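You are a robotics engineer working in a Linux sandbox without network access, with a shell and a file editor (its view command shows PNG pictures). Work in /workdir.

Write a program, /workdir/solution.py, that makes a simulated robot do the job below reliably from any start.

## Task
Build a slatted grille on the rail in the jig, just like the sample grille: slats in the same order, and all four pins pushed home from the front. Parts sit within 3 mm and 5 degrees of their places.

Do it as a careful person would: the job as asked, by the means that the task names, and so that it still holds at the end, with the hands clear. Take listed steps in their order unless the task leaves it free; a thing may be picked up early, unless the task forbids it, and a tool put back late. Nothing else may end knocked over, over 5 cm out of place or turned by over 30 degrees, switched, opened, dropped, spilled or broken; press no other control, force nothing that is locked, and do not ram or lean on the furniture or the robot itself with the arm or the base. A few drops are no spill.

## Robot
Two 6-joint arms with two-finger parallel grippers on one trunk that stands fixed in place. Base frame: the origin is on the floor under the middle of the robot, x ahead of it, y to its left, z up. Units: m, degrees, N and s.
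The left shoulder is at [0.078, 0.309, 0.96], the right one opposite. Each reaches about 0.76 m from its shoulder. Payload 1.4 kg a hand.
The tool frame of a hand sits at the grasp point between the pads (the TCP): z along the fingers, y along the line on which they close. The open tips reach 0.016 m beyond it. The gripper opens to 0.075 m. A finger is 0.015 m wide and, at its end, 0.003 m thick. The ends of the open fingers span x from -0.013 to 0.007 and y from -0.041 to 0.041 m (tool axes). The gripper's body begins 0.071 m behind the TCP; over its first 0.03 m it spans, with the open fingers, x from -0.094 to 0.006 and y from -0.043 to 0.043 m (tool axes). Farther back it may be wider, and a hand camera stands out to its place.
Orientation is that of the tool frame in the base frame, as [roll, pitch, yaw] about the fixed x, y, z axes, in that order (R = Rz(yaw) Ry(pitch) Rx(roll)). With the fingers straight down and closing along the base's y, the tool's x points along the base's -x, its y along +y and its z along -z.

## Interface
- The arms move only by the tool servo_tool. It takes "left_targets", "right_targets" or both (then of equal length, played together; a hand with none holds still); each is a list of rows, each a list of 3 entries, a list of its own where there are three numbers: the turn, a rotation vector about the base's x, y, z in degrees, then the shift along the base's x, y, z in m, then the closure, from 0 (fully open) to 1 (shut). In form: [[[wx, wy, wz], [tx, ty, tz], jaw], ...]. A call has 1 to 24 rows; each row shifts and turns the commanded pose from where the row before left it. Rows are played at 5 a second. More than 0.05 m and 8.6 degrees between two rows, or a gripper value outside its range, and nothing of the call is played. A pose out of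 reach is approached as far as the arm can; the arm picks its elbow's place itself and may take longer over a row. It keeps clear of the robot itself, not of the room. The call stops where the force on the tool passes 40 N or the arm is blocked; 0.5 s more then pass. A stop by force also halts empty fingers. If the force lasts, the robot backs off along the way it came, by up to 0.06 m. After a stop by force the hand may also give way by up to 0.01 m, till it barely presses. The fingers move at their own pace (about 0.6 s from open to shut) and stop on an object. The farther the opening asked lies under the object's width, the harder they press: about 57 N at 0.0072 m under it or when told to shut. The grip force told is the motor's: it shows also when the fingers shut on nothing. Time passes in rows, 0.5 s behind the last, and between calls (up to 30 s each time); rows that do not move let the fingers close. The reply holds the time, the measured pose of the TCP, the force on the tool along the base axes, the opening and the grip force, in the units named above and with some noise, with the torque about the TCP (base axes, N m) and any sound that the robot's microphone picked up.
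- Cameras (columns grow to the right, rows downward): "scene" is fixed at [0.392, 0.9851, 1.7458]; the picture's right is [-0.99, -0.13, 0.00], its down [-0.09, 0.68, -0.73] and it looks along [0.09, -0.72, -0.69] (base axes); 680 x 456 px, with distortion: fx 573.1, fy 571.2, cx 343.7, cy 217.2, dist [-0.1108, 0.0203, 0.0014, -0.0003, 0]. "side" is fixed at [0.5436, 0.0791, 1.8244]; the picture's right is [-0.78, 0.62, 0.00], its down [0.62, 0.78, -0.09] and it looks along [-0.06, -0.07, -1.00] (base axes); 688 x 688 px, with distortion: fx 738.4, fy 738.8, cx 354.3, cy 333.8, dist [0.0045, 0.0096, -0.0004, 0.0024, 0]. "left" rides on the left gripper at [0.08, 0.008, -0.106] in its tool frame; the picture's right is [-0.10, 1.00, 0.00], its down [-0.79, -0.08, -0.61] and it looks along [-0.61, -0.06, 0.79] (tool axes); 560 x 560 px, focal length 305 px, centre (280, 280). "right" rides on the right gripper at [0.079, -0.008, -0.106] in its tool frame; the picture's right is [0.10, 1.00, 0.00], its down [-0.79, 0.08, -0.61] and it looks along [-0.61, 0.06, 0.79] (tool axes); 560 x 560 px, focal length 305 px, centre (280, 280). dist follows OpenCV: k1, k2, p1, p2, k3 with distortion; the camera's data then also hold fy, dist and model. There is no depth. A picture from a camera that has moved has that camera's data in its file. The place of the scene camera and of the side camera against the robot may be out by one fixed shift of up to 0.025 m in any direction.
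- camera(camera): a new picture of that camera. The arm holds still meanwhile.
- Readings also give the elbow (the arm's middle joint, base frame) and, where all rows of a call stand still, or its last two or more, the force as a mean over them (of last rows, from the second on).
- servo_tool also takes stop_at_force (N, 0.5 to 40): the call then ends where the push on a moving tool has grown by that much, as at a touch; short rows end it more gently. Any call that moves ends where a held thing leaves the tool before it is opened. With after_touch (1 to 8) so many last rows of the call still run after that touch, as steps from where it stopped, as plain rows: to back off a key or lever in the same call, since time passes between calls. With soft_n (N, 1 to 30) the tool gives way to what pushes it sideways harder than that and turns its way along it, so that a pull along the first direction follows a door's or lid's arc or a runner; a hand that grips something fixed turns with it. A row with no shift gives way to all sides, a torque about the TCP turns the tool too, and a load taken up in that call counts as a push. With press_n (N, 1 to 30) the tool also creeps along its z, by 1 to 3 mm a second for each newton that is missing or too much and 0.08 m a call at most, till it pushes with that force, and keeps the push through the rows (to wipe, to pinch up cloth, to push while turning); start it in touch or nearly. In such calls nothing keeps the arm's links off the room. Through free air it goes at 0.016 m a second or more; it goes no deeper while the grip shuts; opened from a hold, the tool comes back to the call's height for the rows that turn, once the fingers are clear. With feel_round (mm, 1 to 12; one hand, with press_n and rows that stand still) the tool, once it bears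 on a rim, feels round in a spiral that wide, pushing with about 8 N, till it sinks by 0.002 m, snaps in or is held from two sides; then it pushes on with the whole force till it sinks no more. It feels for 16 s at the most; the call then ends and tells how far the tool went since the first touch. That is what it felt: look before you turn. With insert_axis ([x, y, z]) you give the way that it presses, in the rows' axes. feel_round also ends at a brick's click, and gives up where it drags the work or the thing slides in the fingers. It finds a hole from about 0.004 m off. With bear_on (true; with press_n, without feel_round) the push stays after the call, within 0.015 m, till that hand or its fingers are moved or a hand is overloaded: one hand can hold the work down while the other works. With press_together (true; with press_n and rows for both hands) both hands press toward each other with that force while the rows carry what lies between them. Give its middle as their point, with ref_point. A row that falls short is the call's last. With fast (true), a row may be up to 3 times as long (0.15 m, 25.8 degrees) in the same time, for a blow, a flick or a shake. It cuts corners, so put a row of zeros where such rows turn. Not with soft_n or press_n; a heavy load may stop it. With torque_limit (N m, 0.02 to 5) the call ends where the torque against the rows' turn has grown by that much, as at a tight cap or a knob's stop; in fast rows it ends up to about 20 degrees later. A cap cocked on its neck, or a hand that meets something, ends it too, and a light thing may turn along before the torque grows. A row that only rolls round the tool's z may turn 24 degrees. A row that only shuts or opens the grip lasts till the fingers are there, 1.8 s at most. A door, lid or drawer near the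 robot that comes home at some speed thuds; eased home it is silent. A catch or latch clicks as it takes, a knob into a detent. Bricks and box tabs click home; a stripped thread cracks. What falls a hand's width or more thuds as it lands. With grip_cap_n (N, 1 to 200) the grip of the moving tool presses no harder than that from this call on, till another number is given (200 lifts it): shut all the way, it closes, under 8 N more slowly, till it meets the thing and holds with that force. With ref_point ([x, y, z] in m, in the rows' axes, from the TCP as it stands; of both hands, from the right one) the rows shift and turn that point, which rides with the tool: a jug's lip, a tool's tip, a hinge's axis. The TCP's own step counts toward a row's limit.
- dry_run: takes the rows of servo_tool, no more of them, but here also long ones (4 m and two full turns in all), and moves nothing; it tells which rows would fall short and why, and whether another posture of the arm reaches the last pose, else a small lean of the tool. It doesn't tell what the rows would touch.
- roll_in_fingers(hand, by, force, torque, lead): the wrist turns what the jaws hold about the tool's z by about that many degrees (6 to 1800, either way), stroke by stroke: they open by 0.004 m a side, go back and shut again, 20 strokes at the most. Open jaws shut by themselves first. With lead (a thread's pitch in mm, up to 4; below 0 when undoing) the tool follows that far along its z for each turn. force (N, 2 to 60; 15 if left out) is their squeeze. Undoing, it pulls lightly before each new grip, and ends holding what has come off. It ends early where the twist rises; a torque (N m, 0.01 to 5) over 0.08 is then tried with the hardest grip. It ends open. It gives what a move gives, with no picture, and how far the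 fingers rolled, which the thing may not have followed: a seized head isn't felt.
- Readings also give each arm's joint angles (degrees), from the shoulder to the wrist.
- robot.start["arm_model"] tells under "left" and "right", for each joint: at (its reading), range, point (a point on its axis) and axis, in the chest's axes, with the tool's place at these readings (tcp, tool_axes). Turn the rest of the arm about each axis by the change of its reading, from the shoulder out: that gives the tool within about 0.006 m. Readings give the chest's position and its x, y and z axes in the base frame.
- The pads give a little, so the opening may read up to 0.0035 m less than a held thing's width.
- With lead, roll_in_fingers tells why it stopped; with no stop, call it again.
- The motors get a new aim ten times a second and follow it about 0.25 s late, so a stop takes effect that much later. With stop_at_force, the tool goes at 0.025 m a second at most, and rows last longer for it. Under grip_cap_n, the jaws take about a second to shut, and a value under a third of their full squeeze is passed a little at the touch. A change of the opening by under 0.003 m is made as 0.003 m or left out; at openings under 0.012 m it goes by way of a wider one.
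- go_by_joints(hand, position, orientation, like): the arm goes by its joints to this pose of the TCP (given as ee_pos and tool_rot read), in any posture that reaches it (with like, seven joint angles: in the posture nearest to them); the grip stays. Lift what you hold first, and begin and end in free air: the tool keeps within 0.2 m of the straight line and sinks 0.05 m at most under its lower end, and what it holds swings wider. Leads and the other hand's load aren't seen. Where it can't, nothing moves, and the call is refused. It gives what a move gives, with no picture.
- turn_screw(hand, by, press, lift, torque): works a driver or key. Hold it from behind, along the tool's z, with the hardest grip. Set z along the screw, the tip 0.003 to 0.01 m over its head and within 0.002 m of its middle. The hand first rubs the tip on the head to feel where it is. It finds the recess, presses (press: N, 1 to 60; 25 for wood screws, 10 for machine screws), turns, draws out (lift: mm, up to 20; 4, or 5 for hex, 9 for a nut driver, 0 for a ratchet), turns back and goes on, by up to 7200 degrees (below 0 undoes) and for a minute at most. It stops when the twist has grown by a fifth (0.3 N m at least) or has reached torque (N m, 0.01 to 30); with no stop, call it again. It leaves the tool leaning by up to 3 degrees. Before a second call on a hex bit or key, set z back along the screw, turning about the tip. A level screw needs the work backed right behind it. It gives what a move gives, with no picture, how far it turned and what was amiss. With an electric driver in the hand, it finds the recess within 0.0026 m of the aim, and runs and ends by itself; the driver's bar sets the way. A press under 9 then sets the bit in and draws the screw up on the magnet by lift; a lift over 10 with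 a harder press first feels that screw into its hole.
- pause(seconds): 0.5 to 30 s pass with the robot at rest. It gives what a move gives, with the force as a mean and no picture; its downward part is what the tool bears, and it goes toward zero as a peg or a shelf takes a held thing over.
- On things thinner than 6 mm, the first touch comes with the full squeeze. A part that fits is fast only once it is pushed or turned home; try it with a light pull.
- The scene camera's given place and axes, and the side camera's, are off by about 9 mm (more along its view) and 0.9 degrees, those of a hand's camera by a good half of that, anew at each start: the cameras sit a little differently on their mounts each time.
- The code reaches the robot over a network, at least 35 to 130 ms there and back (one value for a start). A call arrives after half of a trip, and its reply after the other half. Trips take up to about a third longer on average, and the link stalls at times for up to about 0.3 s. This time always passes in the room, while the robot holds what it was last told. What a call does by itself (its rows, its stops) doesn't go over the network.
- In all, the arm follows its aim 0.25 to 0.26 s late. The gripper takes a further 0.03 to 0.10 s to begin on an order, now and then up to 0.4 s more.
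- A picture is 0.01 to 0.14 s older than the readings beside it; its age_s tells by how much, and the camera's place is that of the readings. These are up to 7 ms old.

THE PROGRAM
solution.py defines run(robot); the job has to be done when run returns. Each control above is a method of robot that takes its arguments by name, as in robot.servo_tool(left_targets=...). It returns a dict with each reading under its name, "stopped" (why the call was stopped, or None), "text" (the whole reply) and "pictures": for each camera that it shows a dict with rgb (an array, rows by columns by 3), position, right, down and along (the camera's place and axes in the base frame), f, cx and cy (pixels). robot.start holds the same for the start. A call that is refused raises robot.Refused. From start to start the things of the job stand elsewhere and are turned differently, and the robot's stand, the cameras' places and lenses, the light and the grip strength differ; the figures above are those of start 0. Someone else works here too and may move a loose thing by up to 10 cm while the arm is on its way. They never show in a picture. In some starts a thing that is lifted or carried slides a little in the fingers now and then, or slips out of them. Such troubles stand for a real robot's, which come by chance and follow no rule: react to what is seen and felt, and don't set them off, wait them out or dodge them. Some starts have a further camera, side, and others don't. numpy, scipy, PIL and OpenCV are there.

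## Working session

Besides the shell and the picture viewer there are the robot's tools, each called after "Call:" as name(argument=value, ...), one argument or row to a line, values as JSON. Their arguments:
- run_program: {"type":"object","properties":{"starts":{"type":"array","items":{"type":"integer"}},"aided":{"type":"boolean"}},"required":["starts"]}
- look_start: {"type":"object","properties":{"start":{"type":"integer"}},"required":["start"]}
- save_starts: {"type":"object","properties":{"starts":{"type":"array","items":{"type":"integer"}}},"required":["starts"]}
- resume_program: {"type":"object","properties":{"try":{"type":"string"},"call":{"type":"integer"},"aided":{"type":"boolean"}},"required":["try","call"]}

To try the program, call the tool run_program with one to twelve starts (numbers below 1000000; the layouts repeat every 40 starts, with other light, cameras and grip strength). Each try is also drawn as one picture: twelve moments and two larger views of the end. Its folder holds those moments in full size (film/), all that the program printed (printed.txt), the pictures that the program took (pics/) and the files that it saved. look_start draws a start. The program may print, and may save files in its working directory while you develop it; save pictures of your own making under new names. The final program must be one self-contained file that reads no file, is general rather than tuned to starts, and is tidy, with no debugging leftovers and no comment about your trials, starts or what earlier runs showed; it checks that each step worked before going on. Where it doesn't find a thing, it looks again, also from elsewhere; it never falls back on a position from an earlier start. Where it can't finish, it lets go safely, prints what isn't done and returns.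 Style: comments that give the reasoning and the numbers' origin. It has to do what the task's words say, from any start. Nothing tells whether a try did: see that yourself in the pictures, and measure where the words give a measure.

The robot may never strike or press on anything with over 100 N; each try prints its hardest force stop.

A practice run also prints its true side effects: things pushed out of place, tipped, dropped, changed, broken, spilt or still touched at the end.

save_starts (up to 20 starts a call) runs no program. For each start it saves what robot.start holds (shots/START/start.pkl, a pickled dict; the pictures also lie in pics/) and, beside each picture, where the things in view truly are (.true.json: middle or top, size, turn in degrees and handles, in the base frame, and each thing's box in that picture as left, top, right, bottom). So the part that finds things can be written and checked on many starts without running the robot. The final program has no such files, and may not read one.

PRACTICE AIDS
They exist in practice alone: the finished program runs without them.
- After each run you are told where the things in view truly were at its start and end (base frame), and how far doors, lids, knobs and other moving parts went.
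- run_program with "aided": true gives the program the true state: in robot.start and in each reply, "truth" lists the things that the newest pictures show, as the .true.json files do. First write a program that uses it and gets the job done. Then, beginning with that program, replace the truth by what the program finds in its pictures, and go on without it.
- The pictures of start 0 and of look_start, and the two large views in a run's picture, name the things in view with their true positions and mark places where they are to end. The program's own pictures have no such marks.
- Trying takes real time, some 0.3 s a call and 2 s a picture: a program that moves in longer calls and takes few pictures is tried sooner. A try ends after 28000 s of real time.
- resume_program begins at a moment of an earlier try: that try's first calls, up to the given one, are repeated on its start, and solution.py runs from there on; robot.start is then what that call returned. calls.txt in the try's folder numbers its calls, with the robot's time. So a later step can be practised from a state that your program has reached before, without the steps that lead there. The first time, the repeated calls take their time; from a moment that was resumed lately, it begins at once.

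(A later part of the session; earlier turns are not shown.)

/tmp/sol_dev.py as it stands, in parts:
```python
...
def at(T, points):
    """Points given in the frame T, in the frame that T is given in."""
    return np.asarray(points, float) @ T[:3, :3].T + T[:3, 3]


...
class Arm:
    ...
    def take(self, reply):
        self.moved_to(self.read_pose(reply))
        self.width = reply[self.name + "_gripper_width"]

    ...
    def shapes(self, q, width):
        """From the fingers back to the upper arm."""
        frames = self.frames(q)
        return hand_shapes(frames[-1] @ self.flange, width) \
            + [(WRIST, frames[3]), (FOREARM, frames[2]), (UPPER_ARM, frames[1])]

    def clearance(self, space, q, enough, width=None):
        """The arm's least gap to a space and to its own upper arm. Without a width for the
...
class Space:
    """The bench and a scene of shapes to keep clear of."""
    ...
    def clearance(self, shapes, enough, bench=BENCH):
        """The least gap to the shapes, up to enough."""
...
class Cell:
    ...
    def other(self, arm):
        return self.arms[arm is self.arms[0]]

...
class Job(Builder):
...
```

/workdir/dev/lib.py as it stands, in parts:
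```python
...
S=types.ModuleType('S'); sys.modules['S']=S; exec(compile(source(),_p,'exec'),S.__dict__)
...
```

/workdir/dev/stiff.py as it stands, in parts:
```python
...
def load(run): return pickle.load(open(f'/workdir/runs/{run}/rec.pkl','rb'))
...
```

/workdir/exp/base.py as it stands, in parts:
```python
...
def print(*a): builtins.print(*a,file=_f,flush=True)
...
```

```bash
cd /workdir && head -c 29000 src/85_build.py
```

```text
# ----------------------------------------------------------------------------
# Building the grille. Places are poses on the jig, and spots are points there in mm.
# ----------------------------------------------------------------------------

STILE_TOP = RAIL_TOP + 2 * SHOULDER
GROOVE_Y = 82       # the grooves' bottoms, flush with the tenons' inner faces
LEAN = 0.9 / TENON  # the most that a stile leans by its tenon's play


def moved(T, mm):
    return shifted(T, np.multiply(mm, MM))


def stile_place(side):
    return moved(spin(X, 90 * side), (0, side * STILE_Y, RAIL_TOP + SHOULDER))


def slat_place(kind, side, first, second, beyond=-1):
    """A slat with its ends' lower corners at two heights. The first end is on the given side, and
    that far beyond its groove's bottom."""
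    T = moved(spin(X, np.arcsin((first - second) * MM / (2 * kind.half[1])) / DEG), Z * (first + second) / 2)
    T = T @ pose(Z * kind.half[2])
    return spin(Z, 90 - 90 * side) @ moved(T, Y * (GROOVE_Y + beyond - at(T, kind.shape.corners)[:, 1].max() / MM))


def rail_place(side, first, second):
    """The top rail with the mouths of its mortises at two heights, the first on the given side."""
    T = moved(spin(X, side * np.arcsin((first - second) / (2 * JOINT_Y)) / DEG), Z * (first + second) / 2)
    return T @ pose(Z * RAIL.half[2])


def pin_place(side, height):
    return moved(spin(Y, -90), (-9, side * JOINT_Y, height))


def backs(part):
    """The spots at which a part is pushed home, and the way of that push."""
    middle = part.home[:3, 3] / MM
    if part.kind is PIN:
        return middle - [9 * X], X
    top = at(part.home, part.shape.corners)[:, 2].max() / MM
    sides = {STILE: [np.sign(middle[1]) * JOINT_Y], RAIL: [80, -80]}.get(part.kind, [55, -55])
    return np.array([(0, y, top) for y in sides]), -Z


class Builder(Hands):
    # A peck, row by row: the tip's depth in a hole (mm), and the share of the force behind it.
    PECK = np.array([-2, -5, -7, -7, -7, -6, -4.5, -3, -2, -1, 0, 1, 2, 2, 2, 2, 2, 2])
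    PRESS = np.r_[np.zeros(12), 0.25, 0.5, 0.75, 1, 1, 1]

    newest = None  # the part that was built in last

    def spot(self, mm):
        return at(self.jig.place(), np.multiply(mm, MM))

    def tool_for(self, part, place):
        return self.jig.place() @ np.array(place) @ inv(part.state)

    def miss(self, part, place, spots, host=None):
        """How far (mm) those bits of the part that should be at the spots are from there.
        The spots are on the jig, or else they move with a part that is built in."""
        base = host.place() @ inv(host.home) if host else self.jig.place()
        return at(inv(base) @ part.place() @ inv(place), np.multiply(spots, MM)) / MM - spots

    def sway(self, host, spot):
        return self.miss(host, host.home, spot) if host else np.zeros(3)

    def stand(self, lean=0.0, sway=0.0):
        """What is built stands straight till it is touched. Then it may lean back on its loose
        joints, and sway about that (both in degrees): to and fro, with a twist, and sideways."""
        built, ways = [part for part in self.parts if part.built], []
        for part in built:
            part.put(self.jig.place() @ turned(part.home, Y * lean * DEG, Z * RAIL_TOP * MM), doubt(0.7, 0.3), self.jig)
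            side, height = part.home[1, 3] / (JOINT_Y * MM), max(0, part.home[2, 3] - RAIL_TOP * MM)
            twists = [np.r_[height * X, Y], np.r_[side * height * X, side * Y - height / (JOINT_Y * MM) * Z],
                      np.r_[height * Y, -abs(side) * X] / 2]
            ways.append(adjoint(level(part.home)) @ np.transpose(twists) * sway * DEG)
        if built:
            self.belief.loosen(np.ravel([part.index for part in built]), np.vstack(ways) @ np.vstack(ways).T)

    def undisturbed(self):
        """Tells whether the pictures still show the stiles and the newest part in their places.
        One that they don't gets a closer look, and may turn out to be lost."""
        doubtful = [part for part in self.parts
                    if part.built and (part.kind is STILE or part is self.newest) and part.agreement < 0.55]
        for part in doubtful:
            log("DOUBT", part.kind.name, round(part.agreement, 2))  #DBG
            part.known = False
            self.proud(part)
        return not doubtful

    def bring(self, part, courses, watched):
        """Fetches the part and carries it to the first station of a course, whose side it gives. The other
        hand's camera goes to watch some spots from its side, and both cameras measure where the part is."""
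        for _ in range(4):
            side = self.fetch(part, courses)
            arm, other, hold = part.parent, self.other(part.parent), part.state
            postures = arm.solve(self.tool_for(part, courses[side]))
            self.make_way(arm, postures)
            self.travel(arm, postures[0])
            ahead, leeway = (-0.7, 28) if part.kind is PIN else (-0.3, 20)
            self.view(self.spot(watched), 0.16, (ahead, other.side, 0.8), leeway, [other], [part], postures)
            self.check_hold(arm, self.shoot(other))
            if self.undisturbed() and apart(hold, part.state) < (25 if part.kind is PIN else 8) * MM:
                return side
        raise Trouble(f"the {part.kind.name} keeps sliding in the fingers")

    def lead(self, part, place, step=4, shake=0.3):
        self.glide(part.parent, self.tool_for(part, place), step * MM, shake)

    def bear(self, part, places, spot, force, shares, shake=0.35):
        """Leads the part through places, or holds it at one, while it pushes at the spot with
        shares of the force."""
        arm = part.parent
        tools = np.broadcast_to(self.tool_for(part, places), (len(shares), 4, 4))
        self.slide(arm, tools, shake, np.outer(shares, arm.leaning(self.spot(spot), force)))

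    def check_touch(self, part, leans=(0,)):
        """Measures a held part and the frame that it touches, which may have any of the leans."""
        def agreement(lean):
            self.stand(lean, 0.5)
            fit = Fit(self.belief, [shot], self.bodies())
            fit.undo()
            log("   lean", lean, round(fit.overall(self.bodies()), 2))  #DBG
            return fit.overall(self.bodies())

        shot = self.shoot(self.other(part.parent))
        shot.frozen, shot.scenery = None, shot.robot
        self.stand(max(leans, key=agreement) if len(leans) > 1 else leans[0], 0.6)
        self.check_hold(part.parent, shot)

    def host(self, part, spot):
        """The built part that carries a part's hole at the spot, or None where that is the jig's rail."""
        kind = RAIL if part.kind is PIN else STILE
        return next((body for body in self.parts if body.built and body.kind is kind and body is not part
                     and spot[2] > RAIL_TOP and body.home[1, 3] * np.sign(spot[1]) > -MM), None)

    def seek(self, part, touch, spot, force, way=-Z, pivot=None):
        """Works a tip of the part down into its hole. At the place touch, the tip is in the hole's mouth,
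        at the spot. The arm is good to 2 mm or so and a hole takes the tip from 1 mm off. So the tip pecks
        along the way till it sinks, aimed by where it was seen to land. A pivot is an end that is in already."""
        host, free, offset, rise = self.host(part, spot), np.equal(way, 0), np.zeros(3), np.zeros(3)

        def displaced(mm):
            mm = mm + offset + self.sway(host, spot) * (1, 1, 0)
            if pivot is None:
                return moved(touch, mm)
            turn = np.cross(spot - pivot, mm - rise) / norm(spot - pivot) ** 2
            return moved(turned(touch, turn, pivot * MM), Y * mm + rise)

        if pivot is None:
            self.settle(part.parent, self.tool_for(part, displaced(self.PECK.min() * way)))
            self.check_touch(part)
            log("  AIM", self.miss(part, touch, spot).round(1), self.miss(part, touch, spot, host).round(1))  #DBG
        for peck in range(10):
            # The pictures have their errors too: a sunflower's pattern covers 1.5 mm round the aim.
            aim = 0.75 * np.sqrt(peck // 2) * np.array([np.cos(2.4 * peck), np.sin(2.4 * peck), 0]) * free
            first = 0 if peck else 2
            self.bear(part, [displaced(aim + way * mm) for mm in self.PECK[first:]], spot, -force * Z, self.PRESS[first:])
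            log("  PECK", peck, aim.round(1), offset.round(1), self.miss(part, touch, spot, host).round(1))  #DBG
            height = max(self.miss(part, touch, spot)[2] + 1, -7)
            self.bear(part, displaced(aim + height * Z), spot, -Z, [0.6, 0.3, 0.3], 0)
            self.check_touch(part)
            miss = self.miss(part, touch, spot, host)
            log("  SEEN", self.miss(part, touch, spot).round(1), miss.round(1))  #DBG
            if pivot is not None:
                astray = self.miss(part, touch, pivot, self.host(part, pivot))
                log("   pivot", astray.round(1))  #DBG
                if abs(astray[0]) > 5:
                    break
                rise = np.clip(rise - 0.5 * astray * Z, -4, 4)
            if miss[2] < -2.5 and abs(miss[0]) < 4 and abs(miss[1]) < 6:
                return
            offset = np.clip(offset + 0.5 * (aim - miss) * free, -4, 4)
        raise Trouble(f"the {part.kind.name} didn't go in")

    def thread(self, pin, touch, mouth):
        """Works a pin in, from the place where it touches its hole's mouth. It rubs about on the rim,
        and since a miss turns it in the fingers, it is measured before and after each time.
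        On the rigid bottom rail it bears with a set force. At the top, the loose frame leans back at a
        fifth of a newton, and falls forward onto the pin when that meets the hole."""
        arm, rail = pin.parent, self.host(pin, mouth)
        rows, depth, hold = np.arange(46), 0, pin.state
        for attempt in range(10):
            if depth < 2.5:
                self.settle(arm, self.tool_for(pin, moved(touch, -6 * X)))
                self.check_touch(pin)
                log("  AIM", self.miss(pin, touch, mouth).round(1), self.miss(pin, touch, mouth, rail).round(1))  #DBG
                if apart(hold, pin.state) > 0.045 or norm((hold - pin.state)[:3, 3]) > 6 * MM:
                    break
                aim, depth = moved(touch, self.sway(rail, mouth)), -4
                self.settle(arm, self.tool_for(pin, moved(aim, depth * X)))
            pushes, widest, force = ((-4, 5, 9, 13), 2.5, 0) if rail or depth > 0 else ((-4, 0, 1.5, 2), 2, 1.5)
            radius, angle = np.interp(rows, (8, 28, 36, 45), (0, widest, widest, 0)), 0.6 * rows + 2.4 * attempt
            path = np.c_[np.interp(rows, (0, 8, 30, 40), np.maximum(depth, pushes)),
                         radius * np.cos(angle), radius * np.sin(angle)]
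            self.bear(pin, [moved(aim, mm) for mm in path], mouth, force * X, ramp(rows, 7, 32), 0.55)
            self.check_touch(pin, np.arange(0, 4.1, 0.8) if rail else [0])
            tip, head = self.miss(pin, touch, [mouth, mouth - 17 * X], rail)
            log("  RUB", attempt, self.miss(pin, touch, mouth).round(1), tip.round(1), head.round(1))  #DBG
            depth = tip[0] if max(norm(tip[1:]), norm(tip - head)) < 5 else 0
            if depth > 8:
                return self.lead(pin, moved(aim, depth * X), 2, 0)
        raise Trouble("the pin didn't go in")

    def sink(self, part, place, spots, force, enough):
        """Leads a part that has found its way in on to a place, and works it there if it sticks."""
        way = unit(force)
        for effort in (1, 2, 4):
            self.lead(part, place, 7)
            self.bear(part, place, np.mean(spots, 0), effort * force, [0.4, 0.8, 1, 1, 1, 1, 0.5, 0, 0], 0.2 + 0.15 * effort)
            log("  SINK", effort, self.miss(part, place, spots).round(1).tolist())  #DBG
            if np.min(self.miss(part, place, spots) @ way) > -enough:
                return
            self.check_touch(part)
        raise Trouble(f"the {part.kind.name} sticks")

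    def leave(self, part, spare):
        """Lets go of a part, draws the hand out to the front, and sees the part home. The loose frame
        leans after a finger that rubs on it, so the hand first stops bearing down, and goes well clear."""
        arm = part.parent
        arm.held, part.built = None, True
        self.grip(arm, arm.width + spare * MM)
        self.glide(arm, shifted(arm.aim(), Z * max(0, (arm.place() - arm.aim())[2, 3] + MM)), MM, 0.3)
        self.glide(arm, shifted(arm.aim(), -X * (self.HOVER + 0.05 * part.home[2, 3])), 5 * MM, 0.3)
        self.grip(arm, 0)
        if arm.width > self.EMPTY:
            arm.held, part.built = part, False
            raise Trouble(f"the {part.kind.name} came out with the hand")
        self.see_home(part, always=part.kind is PIN)

    def proud(self, part):
        """Measures how far (mm) the backs of a part in the grille still have to go."""
        spots, way = backs(part)
        rail = self.host(part, spots[0]) if part.kind is PIN else None
        leeway = 4 + (part.kind is not PIN) * LEAN * (spots[0, 2] - RAIL_TOP)
        slack = doubt(0.7 + 1.8 * np.abs(way), 3 if part.kind is PIN else 1, level(part.home))
        for toward in (None, (-1, 0.8, 0.5), (-1, -0.8, 0.5))[not part.known:]:
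            eyes = [self.view(self.spot(spots), 0.16, toward, 25, of=[part])] if toward else self.arms
            self.stand(sway=0.4)
            part.state = moved(part.home, -way)
            part.loosen(slack)
            agreement = self.confirm([self.look(eye) for eye in eyes], part, 6 * slack)
            miss = self.miss(part, part.home, spots, rail)
            log("  PROUD", part.kind.name, round(agreement, 2), miss.round(1).tolist())  #DBG
            # An empty hole has half of what a pin's head would show.
            if agreement > (0.68 if part.kind is PIN else 0.5) and np.abs(np.cross(miss, way)).max() < leeway:
                part.agreement = 1
                return -miss @ way
        self.lose(part)

    def see_home(self, part, always=False):
        """Pushes a part until it is seen to be home: lightly for the last millimetres, since the
        joints are loose, and harder only while it is beyond the 3 mm that the task allows."""
        spots, way = backs(part)
        part.built, self.newest = True, part
        for force, enough in ((3, -np.inf if always else 1.8), (5, 2), (10, 2.8), (20, 3), (None, 3)):
            proud = self.proud(part)
            if proud.max() < enough:
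                log("SET", part.kind.name)  #DBG
                return
            if force:
                self.push(part, spots[proud.argmax()], force * way, max(0, proud.max()))
        raise Stuck(f"the {part.kind.name} won't go home")

    def push(self, part, spot, force, proud):
        """Pushes with shut fingertips on a part in the grille, which stands proud (mm) of the spot."""
        way = unit(force)
        tools, slant = self.fingertips(self.spot(spot - way * (proud + 6)), way, 20000)
        options = []
        for arm in self.arms:
            space = self.space(arm, alone=True)
            postures = arm.solve(np.stack([tools, shifted(tools, -way * self.HOVER / 2)], 1))
            costs = (slant / (20 * DEG)) ** 2 + self.strain(arm, postures).max(1) + 4 * stride(postures[:, 1], arm.q)
            options += itertools.islice(
                ((costs[i], arm, tools[i]) for i in cheapest(costs)
                 if arm.clearance(space, postures[i, 0], 2 * MM, 0) >= 2 * MM
                 and all(space.clearance(arm.shapes(q, 0)[2:-1], 0.015) >= 0.015 for q in postures[i])), 1)
        if not options:
            raise Trouble(f"no way to push the {part.kind.name}")
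        cost, arm, tool = min(options, key=lambda option: option[0])
        log("PUSH", arm.name, round(cost, 1), tool[:3, 2].round(2), (arm.solve(tool) / DEG).round())  #DBG
        give = max(0, spot[2] - RAIL_TOP) * LEAN * way[0]
        before, home = shifted(tool, -way * self.HOVER / 2), moved(tool, way * (proud + 7 + give))
        arm.opening = 0
        self.make_way(arm, [arm.solve(tool)])
        self.travel(arm, arm.solve(before))
        self.look(arm)
        self.settle(arm, tool)
        self.glide(arm, home, 2 * MM, 0.3)
        self.slide(arm, [home] * 9, 0, np.outer([0.3, 0.6, 1, 1, 1, 1, 0.5, 0, 0], arm.leaning(self.spot(spot), force)))
        log("  PUSHED", ((arm.place() - home)[:3, 3] / MM).round(1))  #DBG
        self.glide(arm, tool, 2 * MM)  # slowly, so that the frame doesn't fall forward
        self.glide(arm, before)

    # --- the parts

    def unstack(self, side):
        """A stile that has come out again can't go back past the slats. So those are drawn out of
        the other groove, toward the open side, and laid on the bench."""
        slats = [part for part in self.parts if part.kind in SLATS.values() and part.home is not None]
        for slat in sorted(slats, key=lambda slat: -slat.home[2, 3]):
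            slat.built = False
            if not slat.known:
                self.find_again(slat)
            if slat.known and slat.place()[2, 3] > self.spot(RAIL_TOP * Z)[2] and slat.parent not in self.arms:
                for _, arm, _, tools, opening in self.passing_picks(slat)[:1]:
                    log("UNSTACK", slat.kind.name, arm.name)  #DBG
                    self.pick(slat, arm, tools, opening)
                    self.glide(arm, moved(arm.aim(), side * 14 * Y), 4 * MM)
                    self.put_down(slat)
                    self.find_again(slat)

    def set_stile(self, part):
        side = np.sign(part.home[1, 3])
        touch, mouth = moved(part.home, Z * TENON), np.array([0, side * JOINT_Y, RAIL_TOP])
        self.unstack(side)
        self.bring(part, {0: [moved(touch, (0, -side * 18, 14)), touch, part.home]},
                   mouth + np.outer((0, 60, 120, 180), Z))
        self.seek(part, touch, mouth, 2.5)
        self.sink(part, part.home, [mouth], -4 * Z, 4)
        self.leave(part, 16)

    def set_slat(self, part):
        """A slat is only 2 mm shorter than the gap between the tenons, so it goes in aslant: first
        one end, along that tenon's face, and then the other."""
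        stack = (part.home[2, 3] - part.kind.half[2]) / MM
        top, low = STILE_TOP, max(STILE_TOP - 35, stack + 4)
        heights = (top + 32, top + 70, -4), (low, top + 25), (stack + 10, stack + 10)
        side = self.bring(part, {side: [slat_place(part.kind, side, *ends) for ends in heights] for side in (1, -1)},
                          [(0, y, top + z) for y in (-78, 78) for z in (0, 25)])
        place, first, second = functools.partial(slat_place, part.kind, side), side * 78 * Y, -side * 79 * Y
        self.lead(part, place(top + 12, top + 43, -4), 6)
        # Between pecks the end also comes off the tenon, which it would drag about.
        self.seek(part, place(top, top + 31, 0.5), first + top * Z, 2, 0.7 * side * Y - Z)
        self.lead(part, place(low, top + 25, 2))
        self.lead(part, place(low, top + 9, 2))
        self.seek(part, place(low, top, 0), second + top * Z, 2, pivot=first + low * Z)
        self.lead(part, place(low, low))
        # The lower finger is 3 to 7 mm thick there; the slat drops by that when it is let go.
        self.sink(part, place(stack + 3, stack + 3), backs(part)[0], -Z, 8)
        self.leave(part, 5)

    def set_rail(self, part):
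        """Like a slat, the rail goes on one end after the other. The first stays only 5 mm on meanwhile,
        since a mortise with 0.2 mm of play binds if it is deeper and more aslant."""
        tips = STILE_TOP + TENON
        heights = (tips + 20, tips + 30), (tips, tips + 5), (STILE_TOP + 8, STILE_TOP + 8)
        side = self.bring(part, {side: [rail_place(side, *ends) for ends in heights] for side in (1, -1)},
                          [(0, y, tips + z) for y in (-JOINT_Y, JOINT_Y) for z in (-15, 35)])
        first, second = (np.array([0, end * JOINT_Y, tips]) for end in (side, -side))
        self.seek(part, rail_place(side, tips, tips + 10), first, 2)
        self.seek(part, rail_place(side, tips - 5, tips), second, 2.5, -0.8 * Z, first - 5 * Z)
        self.sink(part, moved(part.home, 3 * Z), backs(part)[0], -2 * Z, 8)
        self.leave(part, 5)

    def set_pin(self, part):
        """The fingers that hold a pin's head meet the rail before that does, so it is let go short
        of home and pushed the rest of the way."""
        mouth = part.home[:3, 3] / MM
        outside, touch, inside = (moved(part.home, -mm * X) for mm in (40, 17, 6))
        self.bring(part, {0: [outside, inside]}, mouth - np.outer((0, 23, 28, 33, 38), X))
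        self.thread(part, touch, mouth)
        self.leave(part, 8)


# ----------------------------------------------------------------------------
# The job
# ----------------------------------------------------------------------------

class Job(Builder):
    TRIES = 8

    def persist(self, step, *details):
        """Does a step, and after a trouble does it again."""
        for attempt in range(self.TRIES):
            try:
                if attempt:
                    self.back_out(attempt % 2 == 0)
                return step(*details)
            except (Trouble, self.robot.Refused) as trouble:
                log("TROUBLE", trouble, ">".join(f.name for f in traceback.extract_tb(trouble.__traceback__)[-4:]))  #DBG
                checkpoint(self, "trouble")  #DBG
                if isinstance(trouble, Stuck) or attempt == self.TRIES - 1:
                    raise Trouble(trouble) from None

    def back_out(self, afresh):
        """Draws the hands straight away from the grille. Afresh, they put down what they hold."""
        grille = Space([(body.shape, body.place()) for body in self.bodies() if body.built or body is self.jig]
                       + self.ghosts())
        for arm in self.arms:
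            part = arm.held
            shapes = [(part.shape, part.place())] if part else arm.shapes(arm.q, arm.width)[:2]
            way = Z if part and part.kind is not PIN else -X
            far = next((far for far in np.arange(0, 0.25, 0.01) if grille.clearance(
                [(shape, shifted(T, way * far)) for shape, T in shapes], 0.012, bench=0) >= 0.012), 0)
            if far:
                with contextlib.suppress(Trouble):  # then the next route has to find the way out
                    self.glide(arm, shifted(arm.aim(), way * far), 5 * MM, 0.3)
            if part and afresh:
                self.put_down(part)

    def add(self, kind, home, step):
        """Builds in a part of a kind. One that is lost and isn't on the bench may have fallen into place."""
        if self.missing(kind):
            self.find_again(self.missing(kind)[0])
        stock = [part for part in self.parts if part.kind is kind and (part.home is home or not part.built)]
        # Of the others, what is held or lies about comes first, and then what is nearest the robot.
        part = min(stock, key=lambda part: (not part.built, part.known, part.parent in self.fixtures,
                                            part.home is not home, part.place()[0, 3]))
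        for arm in self.arms:
            if arm.held and arm.held is not part:
                self.put_down(arm.held)
        part.home = home
        (step if part.known and not part.built else self.see_home)(part)
        checkpoint(self, "part")  #DBG

    def advance(self, steps):
        """Does the last of the steps, and first any earlier one whose part has come out again."""
        self.undisturbed()
        for kind, home, step in steps:
            if home is steps[-1][1] or not any(part.built and part.home is home for part in self.parts):
                self.stand()
                self.add(kind, home, step)

    def check_pin(self, pin):
        """Pushing one pin may have worked another one out."""
        self.view(self.spot(backs(pin)[0]), 0.14, (-0.5, -np.sign(pin.home[1, 3]), 0.5), 30, of=[pin])
        self.see_home(pin)

    def build(self):
        self.persist(self.find_fixtures)
        order = self.persist(self.read_sample)
        self.order = order  #DBG
        self.persist(self.find_parts)
        checkpoint(self, "survey")  #DBG
        self.assemble(order)

    def assemble(self, order):
        stacks = RAIL_TOP + np.cumsum([0] + [SLAT_WIDTH[material] for material in order])
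        steps = [(STILE, stile_place(side), self.set_stile) for side in (1, -1)]
        steps += [(SLATS[material], slat_place(SLATS[material], 1, stack, stack), self.set_slat)
                  for material, stack in zip(order, stacks)]
        steps += [(RAIL, rail_place(1, STILE_TOP, STILE_TOP), self.set_rail)]
        # The upper pins go first, since they rock the frame.
        steps += [(PIN, pin_place(side, height), self.set_pin)
                  for height in (STILE_TOP + HOLE_DEPTH, RAIL_TOP - HOLE_DEPTH) for side in (1, -1)]
        for p, s in itertools.product(self.parts, steps): p.home = s[1] if p.home is not None and np.allclose(p.home, s[1]) else p.home  #DBG
        skip = sum(part.built for part in self.parts)  #DBG
        for done in range(len(steps)):
            if done < skip: continue  #DBG
            self.persist(self.advance, steps[:done + 1])
        for part in sorted(self.parts, key=lambda part: -part.home[2, 3]):
            if part.kind is PIN:
                self.persist(self.check_pin, part)

    def clear_away(self):
        self.back_out(afresh=True)
        for arm in self.arms:
            self.travel(arm, arm.parked)


def run(robot):
    job = Job(robot)
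    try:
        job.build()
        print("The grille is built.")
    except Trouble as trouble:
        undone = [part.kind.name for part in job.parts if not part.built]
        print(f"Not finished: {trouble}. Not built in: {', '.join(undone) or 'nothing else'}.")
    try:
        job.persist(job.clear_away)
    except Trouble as trouble:
        print(f"The hands are not clear: {trouble}.")
```

```bash
cd /workdir && ./rg 035_start33 213 224 200; echo; ./rg 035_start2 53 58 300; grep -l "TROUBLE the .* is not where it was travel" runs/03[0-4]_*/out.txt runs/02*/out.txt
```

```text
[213] mv l 9 t=432 err [ 0.3 -0.3 0.5] F [0.0, -0.1, -0.2] w 5.9 0.1 
[214] pic l cam [-0.1 -1.2 -0.6 0. -0.1 0.2] ji:0.88 st:0.99 whsl:0.75 whsl:0.98 wasl:0.96
[214] part white slat 0.97 [0.387 0.068 0.747]
[214] PICK stile right 8.0 [ 6.1 -12.8 0. -76.9 -55.8 55.8] [ 77. -28. 52. 56. -17. -108.]
[215] mv l 12 t=437 err [-0.3 -0.8 -0.7] F [0.6, -0.9, -1.2] w 5.9 0.1 
[216] mv r 22 t=443 err [10.4 -1.7 7.5] F [-1.6, -2.3, 0.0] w 42.0 0.1 ["right hand out of reach, approached as far as the arm can: row 21 (row 21: the arm would meet the robot's body; short by 0.008 
[217] pic r cam [ 1.9 -1.6 1.5 -0.1 0.2 0.3] st:0.99 besl:0.99 besl:1.00 besl:0.99 whsl:0.89
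[218] mv r 15 t=444 err [12.1 -3.3 35.7] F [-0.1, -2.3, -0.2] w 42.0 0.0 ["right hand out of reach, approached as far as the arm can: row 1 (row 1: the arm would meet the robot's body; short by 0.005 
[218] settle [10.9 -2.7 35.6]
[219] mv r 1 t=445 err [-0.2 0.5 0.2] F [-0.1, -1.8, 0.3] w 42.0 0.1 
[219] TROUBLE the right hand met something fetch>take_up>pick>settle
[219] CHECKPOINT trouble
[219] PICK stile right 8.1 [ 6.1 -12.8 0. -76.9 -55.8 55.8] [ 77. -28. 52. 55. -17. -108.]
[220] mv r 3 t=446 err [11.4 -2.6 5.8] F [-0.6, -1.8, -0.1] w 42.0 0.2 ["right hand out of reach, approached as far as the arm can: row 1 (row 1: the arm would meet the robot's body; short by 0.006 m 
[221] pic r cam [ 0.2 -0.3 0.2 -0. 0. 0. ] st:0.99 besl:0.99 besl:1.00 besl:0.99 whsl:0.86
[222] mv r 15 t=447 err [12.1 -3.1 35.5] F [-0.4, -1.7, 0.1] w 42.0 0.1 ["right hand out of reach, approached as far as the arm can: row 1 (row 1: the arm would meet the robot's body; short by 0.005 m
[222] settle [11.2 -2.7 35.4]
[223] mv r 1 t=448 err [ 1.9 -1. -0.9] F [-1.9, -9.2, 0.9] w 42.0 0.0 
[223] TROUBLE the right hand met something fetch>take_up>pick>settle
[223] CHECKPOINT trouble
[223] PICK stile right 8.1 [ 6.1 -12.8 0. -76.9 -55.8 55.8] [ 77. -28. 52. 55. -17. -108.]
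[224] mv r 3 t=449 err [11.9 -2.7 5.1] F [-0.4, -0.5, 0.0] w 42.0 0.0 ["right hand out of reach, approached as far as the arm can: row 1 (row 1: the arm would meet the robot's body; short by 0.005 m a

[53] pic l cam [-1.5 -1.6 -0.3 0.1 -0.2 0.1] ji:0.95 st:1.00 pi:1.00 pi:0.97
[53] view right cost 3.4
[54] mv r 15 t=108 err [ 1.9 -1.8 2.9] F [3.5, -2.1, -0.1] w 6.1 0.1 
[55] pic r cam [ 0.3 -1.9 -0.6 0.1 -0.2 -0. ] ji:0.85 st:0.81 wasl:0.81 pi:1.00
[55] part top rail 0.95 [ 0.625 -0.286 0.756]
[55] CHECKPOINT survey
[55] PICK stile right 2.3 [ 5.8 -1.4 0. -73.3 -62.6 62.6] [ 60. -55. 102. 47. -4. -38.]
[56] mv r 24 t=116 err [-0.1 0.9 37.9] F [-0.2, 0.0, 0.7] w 42.1 0.1 stopped in row 23 (right hand): the arm was blocked (arm near the robot's body); the commanded pose is now the measured one ['stops so far: 1', "stopped in row 23 (right hand): the arm was blocked (arm near the robot's body); the c
[56] TROUBLE the right arm was stopped on its way take_up>pick>hover_over>travel
[56] CHECKPOINT trouble
[56] PICK stile right 2.3 [ 5.8 -1.4 0. -73.3 -62.6 62.6] [ 60. -55. 102. 47. -4. -38.]
[57] mv r 9 t=120 err [-0.8 -1.5 1.2] F [1.9, 4.4, -1.3] w 42.1 0.2 ['stops so far: 1']
[58] pic r cam [ 1.8 -1.7 -0.2 0.1 0.2 0.2] ji:1.00 st:0.94 st:0.99 besl:0.98
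```

```bash
cd /workdir && cat > dev/t.py <<'E'
import glob,pickle,re
for f in sorted(glob.glob('/workdir/runs/0[23]*/rec.pkl')):
    try: st,rec=pickle.load(open(f,'rb'))
    except Exception as e: continue
    last=None;k0=0
    for n,name,k,r in rec:
        t=r.get('text','')
        if "robot's body" in t or 'other arm' in t or 'itself' in t:
            h='left' if 'left_targets' in k else 'right'
            k0+=1
            if k0<3: print(f.split('/')[-2],n,h,r[h+'_joint angles'],r[h+'_elbow'],r[h+'_ee_pos'],'|',re.findall(r"[^\n]{0,60}(?:robot's body|other arm|itself)[^\n]{0,200}",t)[0])
E
./py dev/t.py
```

```text
027_start42 163 left [64.7, 66.7, 0.0, 104.9, -81.2, 154.6, -90.9] [0.172, 0.0629, 1.0638] [0.4109, -0.0466, 0.8305] | as far as the arm can: row 6 (row 6: the arm would meet the robot's body; short by 0.005 m and 0.0 degrees)
030_start142 173 right [68.2, 67.8, 0.0, 91.0, -77.7, 150.1, 87.8] [0.1581, -0.054, 1.06] [0.3972, 0.2132, 0.8813] | as far as the arm can: row 4 (row 4: the arm would meet the robot's body; short by 0.013 m and 2.0 degrees)
030_start142 174 right [68.2, 67.8, 0.0, 91.0, -77.8, 150.2, 87.8] [0.1581, -0.054, 1.06] [0.3972, 0.213, 0.8816] | as far as the arm can: row 1 (row 1: the arm would meet the robot's body; short by 0.04 m and 5.0 degrees)
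033_start181 173 left [64.6, 65.1, 0.0, 107.0, -83.4, 154.2, -88.4] [0.171, 0.0661, 1.071] [0.4096, -0.042, 0.8376] | as far as the arm can: row 6 (row 6: the arm would meet the robot's body; short by 0.01 m and 1.0 degrees)
033_start181 288 left [65.8, 59.3, 0.0, 106.8, -77.0, 164.5, -87.6] [0.161, 0.0751, 1.0948] [0.3976, -0.0309, 0.8712] | as far as the arm can: row 8 (row 8: the arm would meet the robot's body; short by 0.006 m and 1.0 degrees)
035_start2 26 right [-13.8, -26.0, 0.0, 153.3, 27.6, 83.7, 17.5] [-0.0331, -0.2769, 1.1971] [0.2604, -0.317, 0.8634] | as far as the arm can: row 9 (row 9: the arm would meet the robot's body; short by 0.005 m and 7.0 degrees)
035_start2 56 right [43.9, 19.3, 0.0, 112.7, 57.7, 63.7, -16.4] [0.137, -0.2262, 1.2092] [0.1963, -0.0819, 0.8717] | d in row 23 (right hand): the arm was blocked (arm near the robot's body); the commanded pose is now the measured one
035_start21 248 left [98.1, 32.1, 0.0, 90.6, 45.0, 148.0, -101.2] [0.037, 0.1411, 1.184] [0.1615, -0.1528, 0.9815] | as far as the arm can: row 8 (row 8: the arm would meet the robot's body; short by 0.003 m and 1.0 degrees)
035_start21 368 right [95.5, 5.4, 0.0, 113.1, 61.2, 131.3, -69.6] [0.0561, -0.2549, 1.2229] [0.1737, -0.0136, 0.9866] | as far as the arm can: row 3 (row 3: the arm would meet the robot's body; short by 0.015 m and 1.0 degrees)
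035_start33 216 right [75.2, 57.2, 0.0, 65.9, 43.5, 105.3, -103.4] [0.122, -0.0659, 1.103] [0.281, 0.202, 0.8052] |  far as the arm can: row 21 (row 21: the arm would meet the robot's body; short by 0.008 m and 4.0 degrees)
035_start33 218 right [75.1, 57.2, 0.0, 65.9, 43.4, 105.3, -103.8] [0.122, -0.0659, 1.103] [0.2812, 0.2022, 0.8053] | as far as the arm can: row 1 (row 1: the arm would meet the robot's body; short by 0.005 m and 1.0 degrees)
```

```bash
cd /workdir && cat > dev/t.py <<'E'
from lib import *
np.set_printoptions(precision=3,suppress=True,linewidth=200)
for run,ns in {'027_start42':[163],'030_start142':[173],'033_start181':[173,288],'035_start2':[26,56],'035_start21':[248,368],'035_start33':[216]}.items():
    st,rec=pickle.load(open(f'/workdir/runs/{run}/rec.pkl','rb'))
    class B: start=st
    c=S.Job(B())
    for n,name,k,r in rec:
        if n in ns:
            for a in c.arms: a.take(r)
            a=c.arms['right_targets' in k]; o=c.other(a)
            sp=S.Space([(c.plate,np.eye(4))]); so=S.Space(o.shapes(o.q,o.width))
            sh=a.shapes(a.q,a.width)
            print(run,n,(a.q/S.DEG).round(),'plate',[round(sp.clearance([s],.3,0)*1e3) for s in sh],'other',round(so.clearance(sh,.3,0)*1e3))
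            print('    minx',[S.at(T,s.corners)[S.at(T,s.corners)[:,0].argmin()].round(3).tolist() for s,T in sh[2:6]])
E
./py dev/t.py
```

```text
027_start42 163 [-65. -23.  91. -67.  65.  91.] plate [206, 206, 82, 144, 23, 23, 46] other 118
    minx [[0.212, -0.115, 0.853], [0.274, 0.018, 0.859], [0.159, -0.01, 0.868], [0.118, 0.091, 1.092]]
030_start142 173 [ 68. -22.  77. -64. -60.  88.] plate [170, 170, 63, 104, 21, 22, 45] other 104
    minx [[0.202, 0.165, 0.886], [0.245, 0.296, 0.902], [0.157, 0.058, 0.884], [0.101, -0.059, 1.096]]
033_start181 173 [-65. -25.  93. -70.  64.  88.] plate [202, 202, 79, 142, 21, 23, 48] other 137
    minx [[0.21, -0.108, 0.862], [0.273, 0.025, 0.86], [0.157, -0.004, 0.874], [0.117, 0.094, 1.1]]
033_start181 288 [-66. -31.  93. -63.  74.  88.] plate [191, 191, 63, 102, 21, 25, 52] other 95
    minx [[0.202, -0.068, 0.869], [0.246, 0.055, 0.892], [0.155, -0.017, 0.908], [0.105, 0.072, 1.134]]
035_start2 26 [ -14. -116.  140.   41.    6.   18.] plate [64, 70, 58, 24, 125, 159, 85] other 300
    minx [[0.174, -0.349, 1.046], [0.104, -0.287, 0.943], [0.131, -0.363, 1.113], [-0.098, -0.298, 1.181]]
035_start2 56 [ 44. -71.  99.  71.  26. -16.] plate [31, 59, 69, 70, 114, 160, 73] other 28
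    minx [[0.185, -0.08, 0.955], [0.161, -0.181, 0.972], [0.234, -0.07, 1.058], [0.069, -0.239, 1.2]]
035_start21 248 [-98. -58.  77.  59.  58. 101.] plate [46, 46, 50, 103, 101, 160, 69] other 54
    minx [[-0.046, -0.125, 1.022], [0.043, -0.135, 1.026], [-0.048, -0.135, 1.065], [-0.052, -0.12, 1.086]]
035_start21 368 [ 96. -85.  99.  75. -41. -70.] plate [80, 81, 86, 137, 167, 205, 99] other 131
    minx [[-0.018, -0.004, 1.085], [0.072, -0.03, 1.064], [-0.019, 0.022, 1.19], [-0.023, 0.015, 1.147]]
035_start33 216 [  75.  -33.   52.   57.  -15. -103.] plate [36, 36, 24, 91, 30, 79, 53] other 45
    minx [[0.143, 0.178, 0.965], [0.222, 0.169, 0.912], [0.128, 0.132, 1.042], [0.061, -0.093, 1.117]]
```

View /workdir/shots/2/pics/000_scene.png

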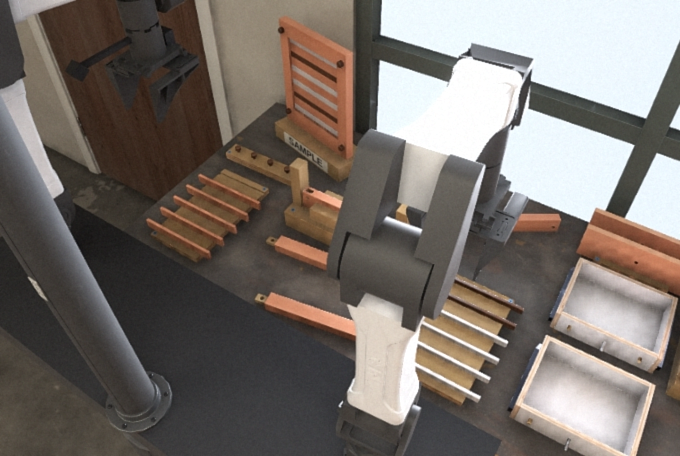

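```bash
cd /workdir && grep -n "plate" src/*.py | cut -c1-170; for r in 027 028 029 030 031 032 033 034; do ./sm $r 2>/dev/null | grep -E "LOST|no way to pick" | sed -E 's/ (wh|be|wa|pi):[0-9,DP]+//g' | cut -c1-330; done; sed -n 1,111p src/25_parts.py
```

```text
src/30_arm.py:26:    """The gripper's plate and motors, and the camera on its rod, in the tool frame."""
src/70_cell.py:33:        # The plate that carries the arms, and until the bench is surveyed, all that may stand on it.
src/70_cell.py:34:        self.plate = Shape().bulk((-300, 130), 520, (0, 880), ROBOT).done()
src/70_cell.py:54:        scene += [(self.plate, np.eye(4)), (self.unknown, np.eye(4)), *self.ghosts()]
027_start40 <75 stile LOST 9 ['persist', 'add', 'set_stile', 'bring', 'fetch', 'take_up', 'pick', 'hover_over', 'lose']> <102 stile can't be made out in fingers 5 ['persist', 'add', 'set_stile', 'bring', 'check_hold']> <175 stile didn't go in 4 ['persist', 'add', 'set_stile', 'seek']> <194 stile can't be made out in fingers 8 ['
027_start42 st:2 <77 stile LOST 9 ['persist', 'add', 'set_stile', 'bring', 'fetch', 'take_up', 'pick', 'hover_over', 'lose']> <90 stile LOST 10 ['persist', 'add', 'set_stile', 'bring', 'fetch', 'pass_on', 'hand_over', 'travel', 'play', 'lose']> st:1 <391 left arm was stopped on its way 6 ['persist', 'add', 'set_slat', 'bring', '
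027_start57 st:1 st:1 <101 no way to pick up white slat 7 ['persist', 'add', 'set_slat', 'bring', 'fetch', 'take_up', 'draw_near']> <102 no way to pick up white slat 7 ['persist', 'add', 'set_slat', 'bring', 'fetch', 'take_up', 'draw_near']> <102 no way to pick up white slat 7 ['persist', 'add', 'set_slat', 'bring', 'fetch', 'ta
028_start62 st:1 st:1 <648 left arm was stopped on its way see_home>proud>view>travel> to:3,5,2,1,P <739 pin LOST leave>see_home>proud>lose> <785 no way to pick up pin bring>fetch>take_up>draw_near> <785 no way to pick up pin bring>fetch>take_up>draw_near> <785 no way to pick up pin bring>fetch>take_up>draw_near> <785 no way to 
028_start68 st:1 st:4 to:D,1,1 <717 pin LOST fetch>take_up>pick>lose> <793 pin LOST take_up>pick>hover_over>lose> <799 pin LOST take_up>pick>hover_over>lose> <800 left arm was stopped on its way find_again>search>view>travel> <812 pin LOST fetch>take_up>pick>lose> <818 pin LOST take_up>pick>hover_over>lose> <830 pin LOST fetch>t
028_start80 st:1 st:2 <511 white slat didn't go in persist>add>set_slat>seek> <551 white slat LOST leave>see_home>proud>lose> <609 a white slat is nowhere to be seen persist>add>find_again> <666 a white slat is nowhere to be seen persist>add>find_again> <723 a white slat is nowhere to be seen persist>add>find_again> <739 no way 
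028_start97 st:3 st:1S <201 no good hold on beech slat add>set_slat>bring>fetch> to:D,2,3,P <732 pin LOST leave>see_home>proud>lose> <789 a pin is nowhere to be seen persist>add>find_again> <848 a pin is nowhere to be seen persist>add>find_again> <864 pin LOST take_up>pick>hover_over>lose> pi: pi: pi: pi: | [1026] real 2754 cpu 
030_start122 st:1 st:1 <99 no way to pick up white slat bring>fetch>take_up>draw_near> <99 no way to pick up white slat bring>fetch>take_up>draw_near> <99 no way to pick up white slat bring>fetch>take_up>draw_near> <99 no way to pick up white slat bring>fetch>take_up>draw_near> <99 no way to pick up white slat bring>fetch>take_u
030_start123 st:2 st:4 <197 no way to pick up walnut slat bring>fetch>take_up>draw_near> <197 no way to pick up walnut slat bring>fetch>take_up>draw_near> <197 no way to pick up walnut slat bring>fetch>take_up>draw_near> <197 no way to pick up walnut slat bring>fetch>take_up>draw_near> <197 no way to pick up walnut slat bring>fe
030_start125 st:1 st:1 <625 no way to pick up top rail bring>fetch>take_up>draw_near> <678 top rail stays out of reach set_rail>bring>fetch>take_up> to:D,D,D,D,9,17 <991 pin LOST leave>see_home>proud>lose> <1049 no way to pick up pin bring>fetch>take_up>draw_near> <1049 no way to pick up pin bring>fetch>take_up>draw_near> <1049 
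030_start126 <56 stile LOST take_up>pick>hover_over>lose> st:1 st:1 <158 white slat came out with hand persist>add>set_slat>leave> <235 beech slat came out with hand persist>add>set_slat>leave> <264 beech slat came out with hand persist>add>set_slat>leave> <338 no way to pick up walnut slat bring>fetch>take_up>draw_near> <338 no
030_start129 st:1 st:6 <171 left arm was stopped on its way leave>see_home>push>travel> <175 left arm was stopped on its way see_home>proud>view>travel>S,S <301 walnut slat came out with hand persist>add>set_slat>leave> <355 out of left arm's reach leave>let_go>glide>slide> <362 walnut slat LOST add>see_home>proud>lose> <494 wal
030_start137 st:3 <76 stile LOST take_up>pick>hover_over>lose> st:1 <105 no way to pick up white slat bring>fetch>take_up>draw_near> <105 no way to pick up white slat bring>fetch>take_up>draw_near> <105 no way to pick up white slat bring>fetch>take_up>draw_near> <105 no way to pick up white slat bring>fetch>take_up>draw_near> <1
030_start142 st:3 <91 stile LOST bring>travel>play>lose> st:2 <174 right arm was stopped on its way hover_over>make_way>park>travel> <676 top rail LOST hand_over>travel>play>lose> to:D,6,1 pi: pi: pi: pi: | [917] real 2259 cpu 288 MB 284 began 01:14
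030_start148 <50 jig, racks, pin block and sample were not all found persist>find_fixtures> st:1 st:4 <253 no way to pick up walnut slat bring>fetch>take_up>draw_near> <253 no way to pick up walnut slat bring>fetch>take_up>draw_near> <253 no way to pick up walnut slat bring>fetch>take_up>draw_near> <253 no way to pick up walnut 
033_start148 st:2 st:3 <342 walnut slat didn't go in advance>add>set_slat>seek> <397 walnut slat didn't go in advance>add>set_slat>seek> <741 beech slat didn't go in advance>add>set_slat>seek> <750 stile LOST bring>undisturbed>proud>lose> <848 left arm was stopped on its way find_parts>search>view>travel> <849 left arm was stopp
033_start174 <42 stile LOST take_up>pick>hover_over>lose> st:1 st:1 to:D,D,5,1 pi: pi: pi: pi: | [1011] real 2678 cpu 290 MB 277 began 03:52
033_start176 st:2 st:1 to:D,D,1,6 <785 pin LOST fetch>take_up>pick>lose> pi: pi: pi: pi: | [1099] real 3114 cpu 319 MB 350 began 03:52
033_start179 st:1 st:1 <682 top rail LOST fetch>take_up>pick>lose> to:9,4 pi: pi: pi: pi: | [922] real 2746 cpu 330 MB 285 began 03:52
033_start181 st:1 <93 stile LOST take_up>pick>hover_over>lose> st:1 <182 left hand met something fetch>take_up>pick>reach> <724 top rail LOST park>travel>play>lose> to:6,19 pi: pi: pi: pi: | [1037] real 3107 cpu 357 MB 457 began 03:52
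034_start206 st:1 <76 stile LOST bring>travel>play>lose> <80 no way to pick up stile bring>fetch>take_up>draw_near> <80 no way to pick up stile bring>fetch>take_up>draw_near> <80 no way to pick up stile bring>fetch>take_up>draw_near> <80 no way to pick up stile bring>fetch>take_up>draw_near> <80 no way to pick up stile bring>fet
034_start210 <44 stile LOST take_up>pick>hover_over>lose> st:1 st:1 to:1,1 pi: pi: pi: pi: | [1019] real 2707 cpu 321 MB 277 began 06:49
034_start230 st:1 st:2 <153 stile LOST advance>undisturbed>proud>lose> <239 stile sticks advance>add>set_stile>sink> <316 stile sticks advance>add>set_stile>sink> <378 stile sticks advance>add>set_stile>sink> <428 stile sticks advance>add>set_stile>sink> <457 out of left arm's reach sink>lead>glide>slide> <481 left hand met some


# ----------------------------------------------------------------------------
# The things of the job. Sizes (mm) were measured by fitting these shapes to pictures.
# Fixtures have their origin on the bench, x away from the robot. Slats, stiles and
# the rail have theirs in the middle: x through the grille, y along them.
# ----------------------------------------------------------------------------

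RAIL_TOP = 80     # top of the bottom rail over the bench, in the jig and in the sample
SHOULDER = 89.5   # half a stile's length without its tenons
TENON = 22        # a tenon's length
JOINT_Y = 89      # mortises and pin holes, from a rail's middle
HOLE_DEPTH = 11   # pin holes, from a rail's mortised face
STILE_Y = 87      # a stile's middle, from the grille's
SLAT_WIDTH = {BEECH: 20, WHITE: 13, WALNUT: 13}
SLAT_COUNT = {BEECH: 5, WHITE: 4, WALNUT: 2}
SLOTS = range(-95, 96, 38)            # a rack's slots along its x, their floor 8 mm up
SOCKETS = (-67.5, -22.5, 22.5, 67.5)  # the pin block's holes along its y


def add_rail(shape, back, face):
    """A rail between the heights of its plain back and its mortised face."""
    out = np.sign(face - back)
    shape.box(9, 100, (back, face), BEECH, 0.1)
    for end in (JOINT_Y, -JOINT_Y):
        shape.patch((0, end, face), X, out * Y, oblong(4.15, 7.1), BEECH, HOLE)
        for side in (1, -1):
            shape.patch((9 * side, end, face - out * HOLE_DEPTH), side * Y, Z, ring(2.9, 10), BEECH, HOLE)
    return shape


def add_screws(shape, places):
    for place in places:
        shape.patch(place, X, Y, ring(3.5, 8), PINE, BLUE).screws.append(np.multiply(place, MM))
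    return shape


def jig_shape():
    shape = add_rail(Shape(), 40, RAIL_TOP).box(40, 125, (0, 40), PINE, 0.8)
    for side in (1, -1):
        shape.box(14, (side * 100.5, side * 122), (40, 140), PINE, 0.8)
        shape.box((side * 9.5, side * 30), 70, (40, 68), PINE, 0.8)
    return add_screws(shape, itertools.product((28, -28), (112, -112), [40])).done()


def rack_shape(veiled):
    """Until the parts are surveyed, a veil over each seat hides what a part there would hide."""
    shape = Shape().box(112, 60, (0, 8), PINE, 0.8)
    walls = [-112] + [slot + half for slot in SLOTS for half in (-3.5, 3.5)] + [112]
    for ridge in zip(walls[::2], walls[1::2]):
        shape.box(ridge, 60, (8, 12), PINE, 0.8)
    for slot in SLOTS if veiled else ():
        shape.bulk((slot - 2, slot + 2), 81, (12, 26), ROBOT)
    return add_screws(shape, [(-106, 54, 12), (106, -54, 12)]).done()


def block_shape():
    return add_screws(Shape().box(18, 90, (0, 16), PINE, 0.8), [(-12, 84, 16), (12, -84, 16)]).done()


def sample_shape():
    low, high = RAIL_TOP, RAIL_TOP + 2 * SHOULDER
    shape = Shape().box(39.5, 110, (0, 39.5), PINE, 0.8).bulk(3, 80, (low, high), ANY)
    shape.box(9, 100, (40, low), BEECH).box(9, 100, (high, high + 32), BEECH)
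    return shape.box(9, (74, 100), (low, high), BEECH).box(9, (-74, -100), (low, high), BEECH).done()


def stile_shape():
    """The groove is on the side of +z."""
    shape = Shape().box(9, SHOULDER, (-13, 5), BEECH, 0.1)
    for end in (1, -1):
        shape.box((end * 3.9, end * 9), SHOULDER, (5, 13), BEECH, 0.1)
        shape.box(3.85, (end * SHOULDER, end * (SHOULDER + TENON)), (-9, 5), PINE, 0.8)
        for side in (1, -1):
            shape.patch((3.85 * side, end * (SHOULDER + HOLE_DEPTH), STILE_Y - JOINT_Y), side * Y, Z,
                        ring(3.3, 10), PINE, HOLE)
    return shape.done()


def pin_shape():
    """The origin is under the head, and the shaft points along -z."""
    return Shape().rod((6.2, 5.2), (0, 9), WALNUT).rod((2.8, 2.8), (-17, 0), WALNUT).done()


class Kind:
    """A sort of thing: its shape, the turns that leave it the same, the ways it can lie, and
    a rough shape by which to spot it."""

    def __init__(self, name, shape, same, rests, rough=None):
        self.name, self.shape, self.same = name, shape, np.array(same)
        self.rests = [shifted(T, -Z * at(T, shape.corners)[:, 2].min()) for T in rests]
        self.rough = rough.done() if rough else shape
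        self.half = self.rough.corners.max(0)


UPRIGHT, FLAT, UPSIDE_DOWN = spin(Y, 0), spin(Y, 90), spin(Y, 180)
END_FOR_END = [UPRIGHT, spin(Z, 180)]
JIG = Kind("jig", jig_shape(), END_FOR_END, [UPRIGHT],
           Shape().box(9, 100, (64, RAIL_TOP), BEECH).box(40, 125, (0, 40), PINE))
RACK = Kind("rack", rack_shape(veiled=True), END_FOR_END, [UPRIGHT], Shape().box(112, 60, (0, 12), PINE))
BARE_RACK = rack_shape(veiled=False)
BLOCK = Kind("pin block", block_shape(), END_FOR_END, [UPRIGHT])
SAMPLE = Kind("sample grille", sample_shape(), END_FOR_END, [UPRIGHT],
              Shape().box(39.5, 110, (0, 40), PINE).box(9, 100, (40, 291), BEECH))
STILE = Kind("stile", stile_shape(), END_FOR_END, [FLAT, UPRIGHT], Shape().box(9, SHOULDER, 13, BEECH))
RAIL = Kind("top rail", add_rail(Shape(), 16, -16).done(), END_FOR_END, [UPRIGHT, FLAT])
# A fallen pin leans on its head's rim and its tip: 3.5 mm down over 17 mm is 11 degrees.
PIN = Kind("pin", pin_shape(), [spin(Z, a) for a in range(0, 360, 15)], [spin(Y, 79), UPSIDE_DOWN])
SLATS = {material: Kind(name + " slat", Shape().box(3, 81, SLAT_WIDTH[material] / 2, material, 0.85).done(),
                        END_FOR_END + [spin(X, 180), UPSIDE_DOWN], [FLAT, UPRIGHT])
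         for material, name in ((BEECH, "beech"), (WHITE, "white"), (WALNUT, "walnut"))}
```

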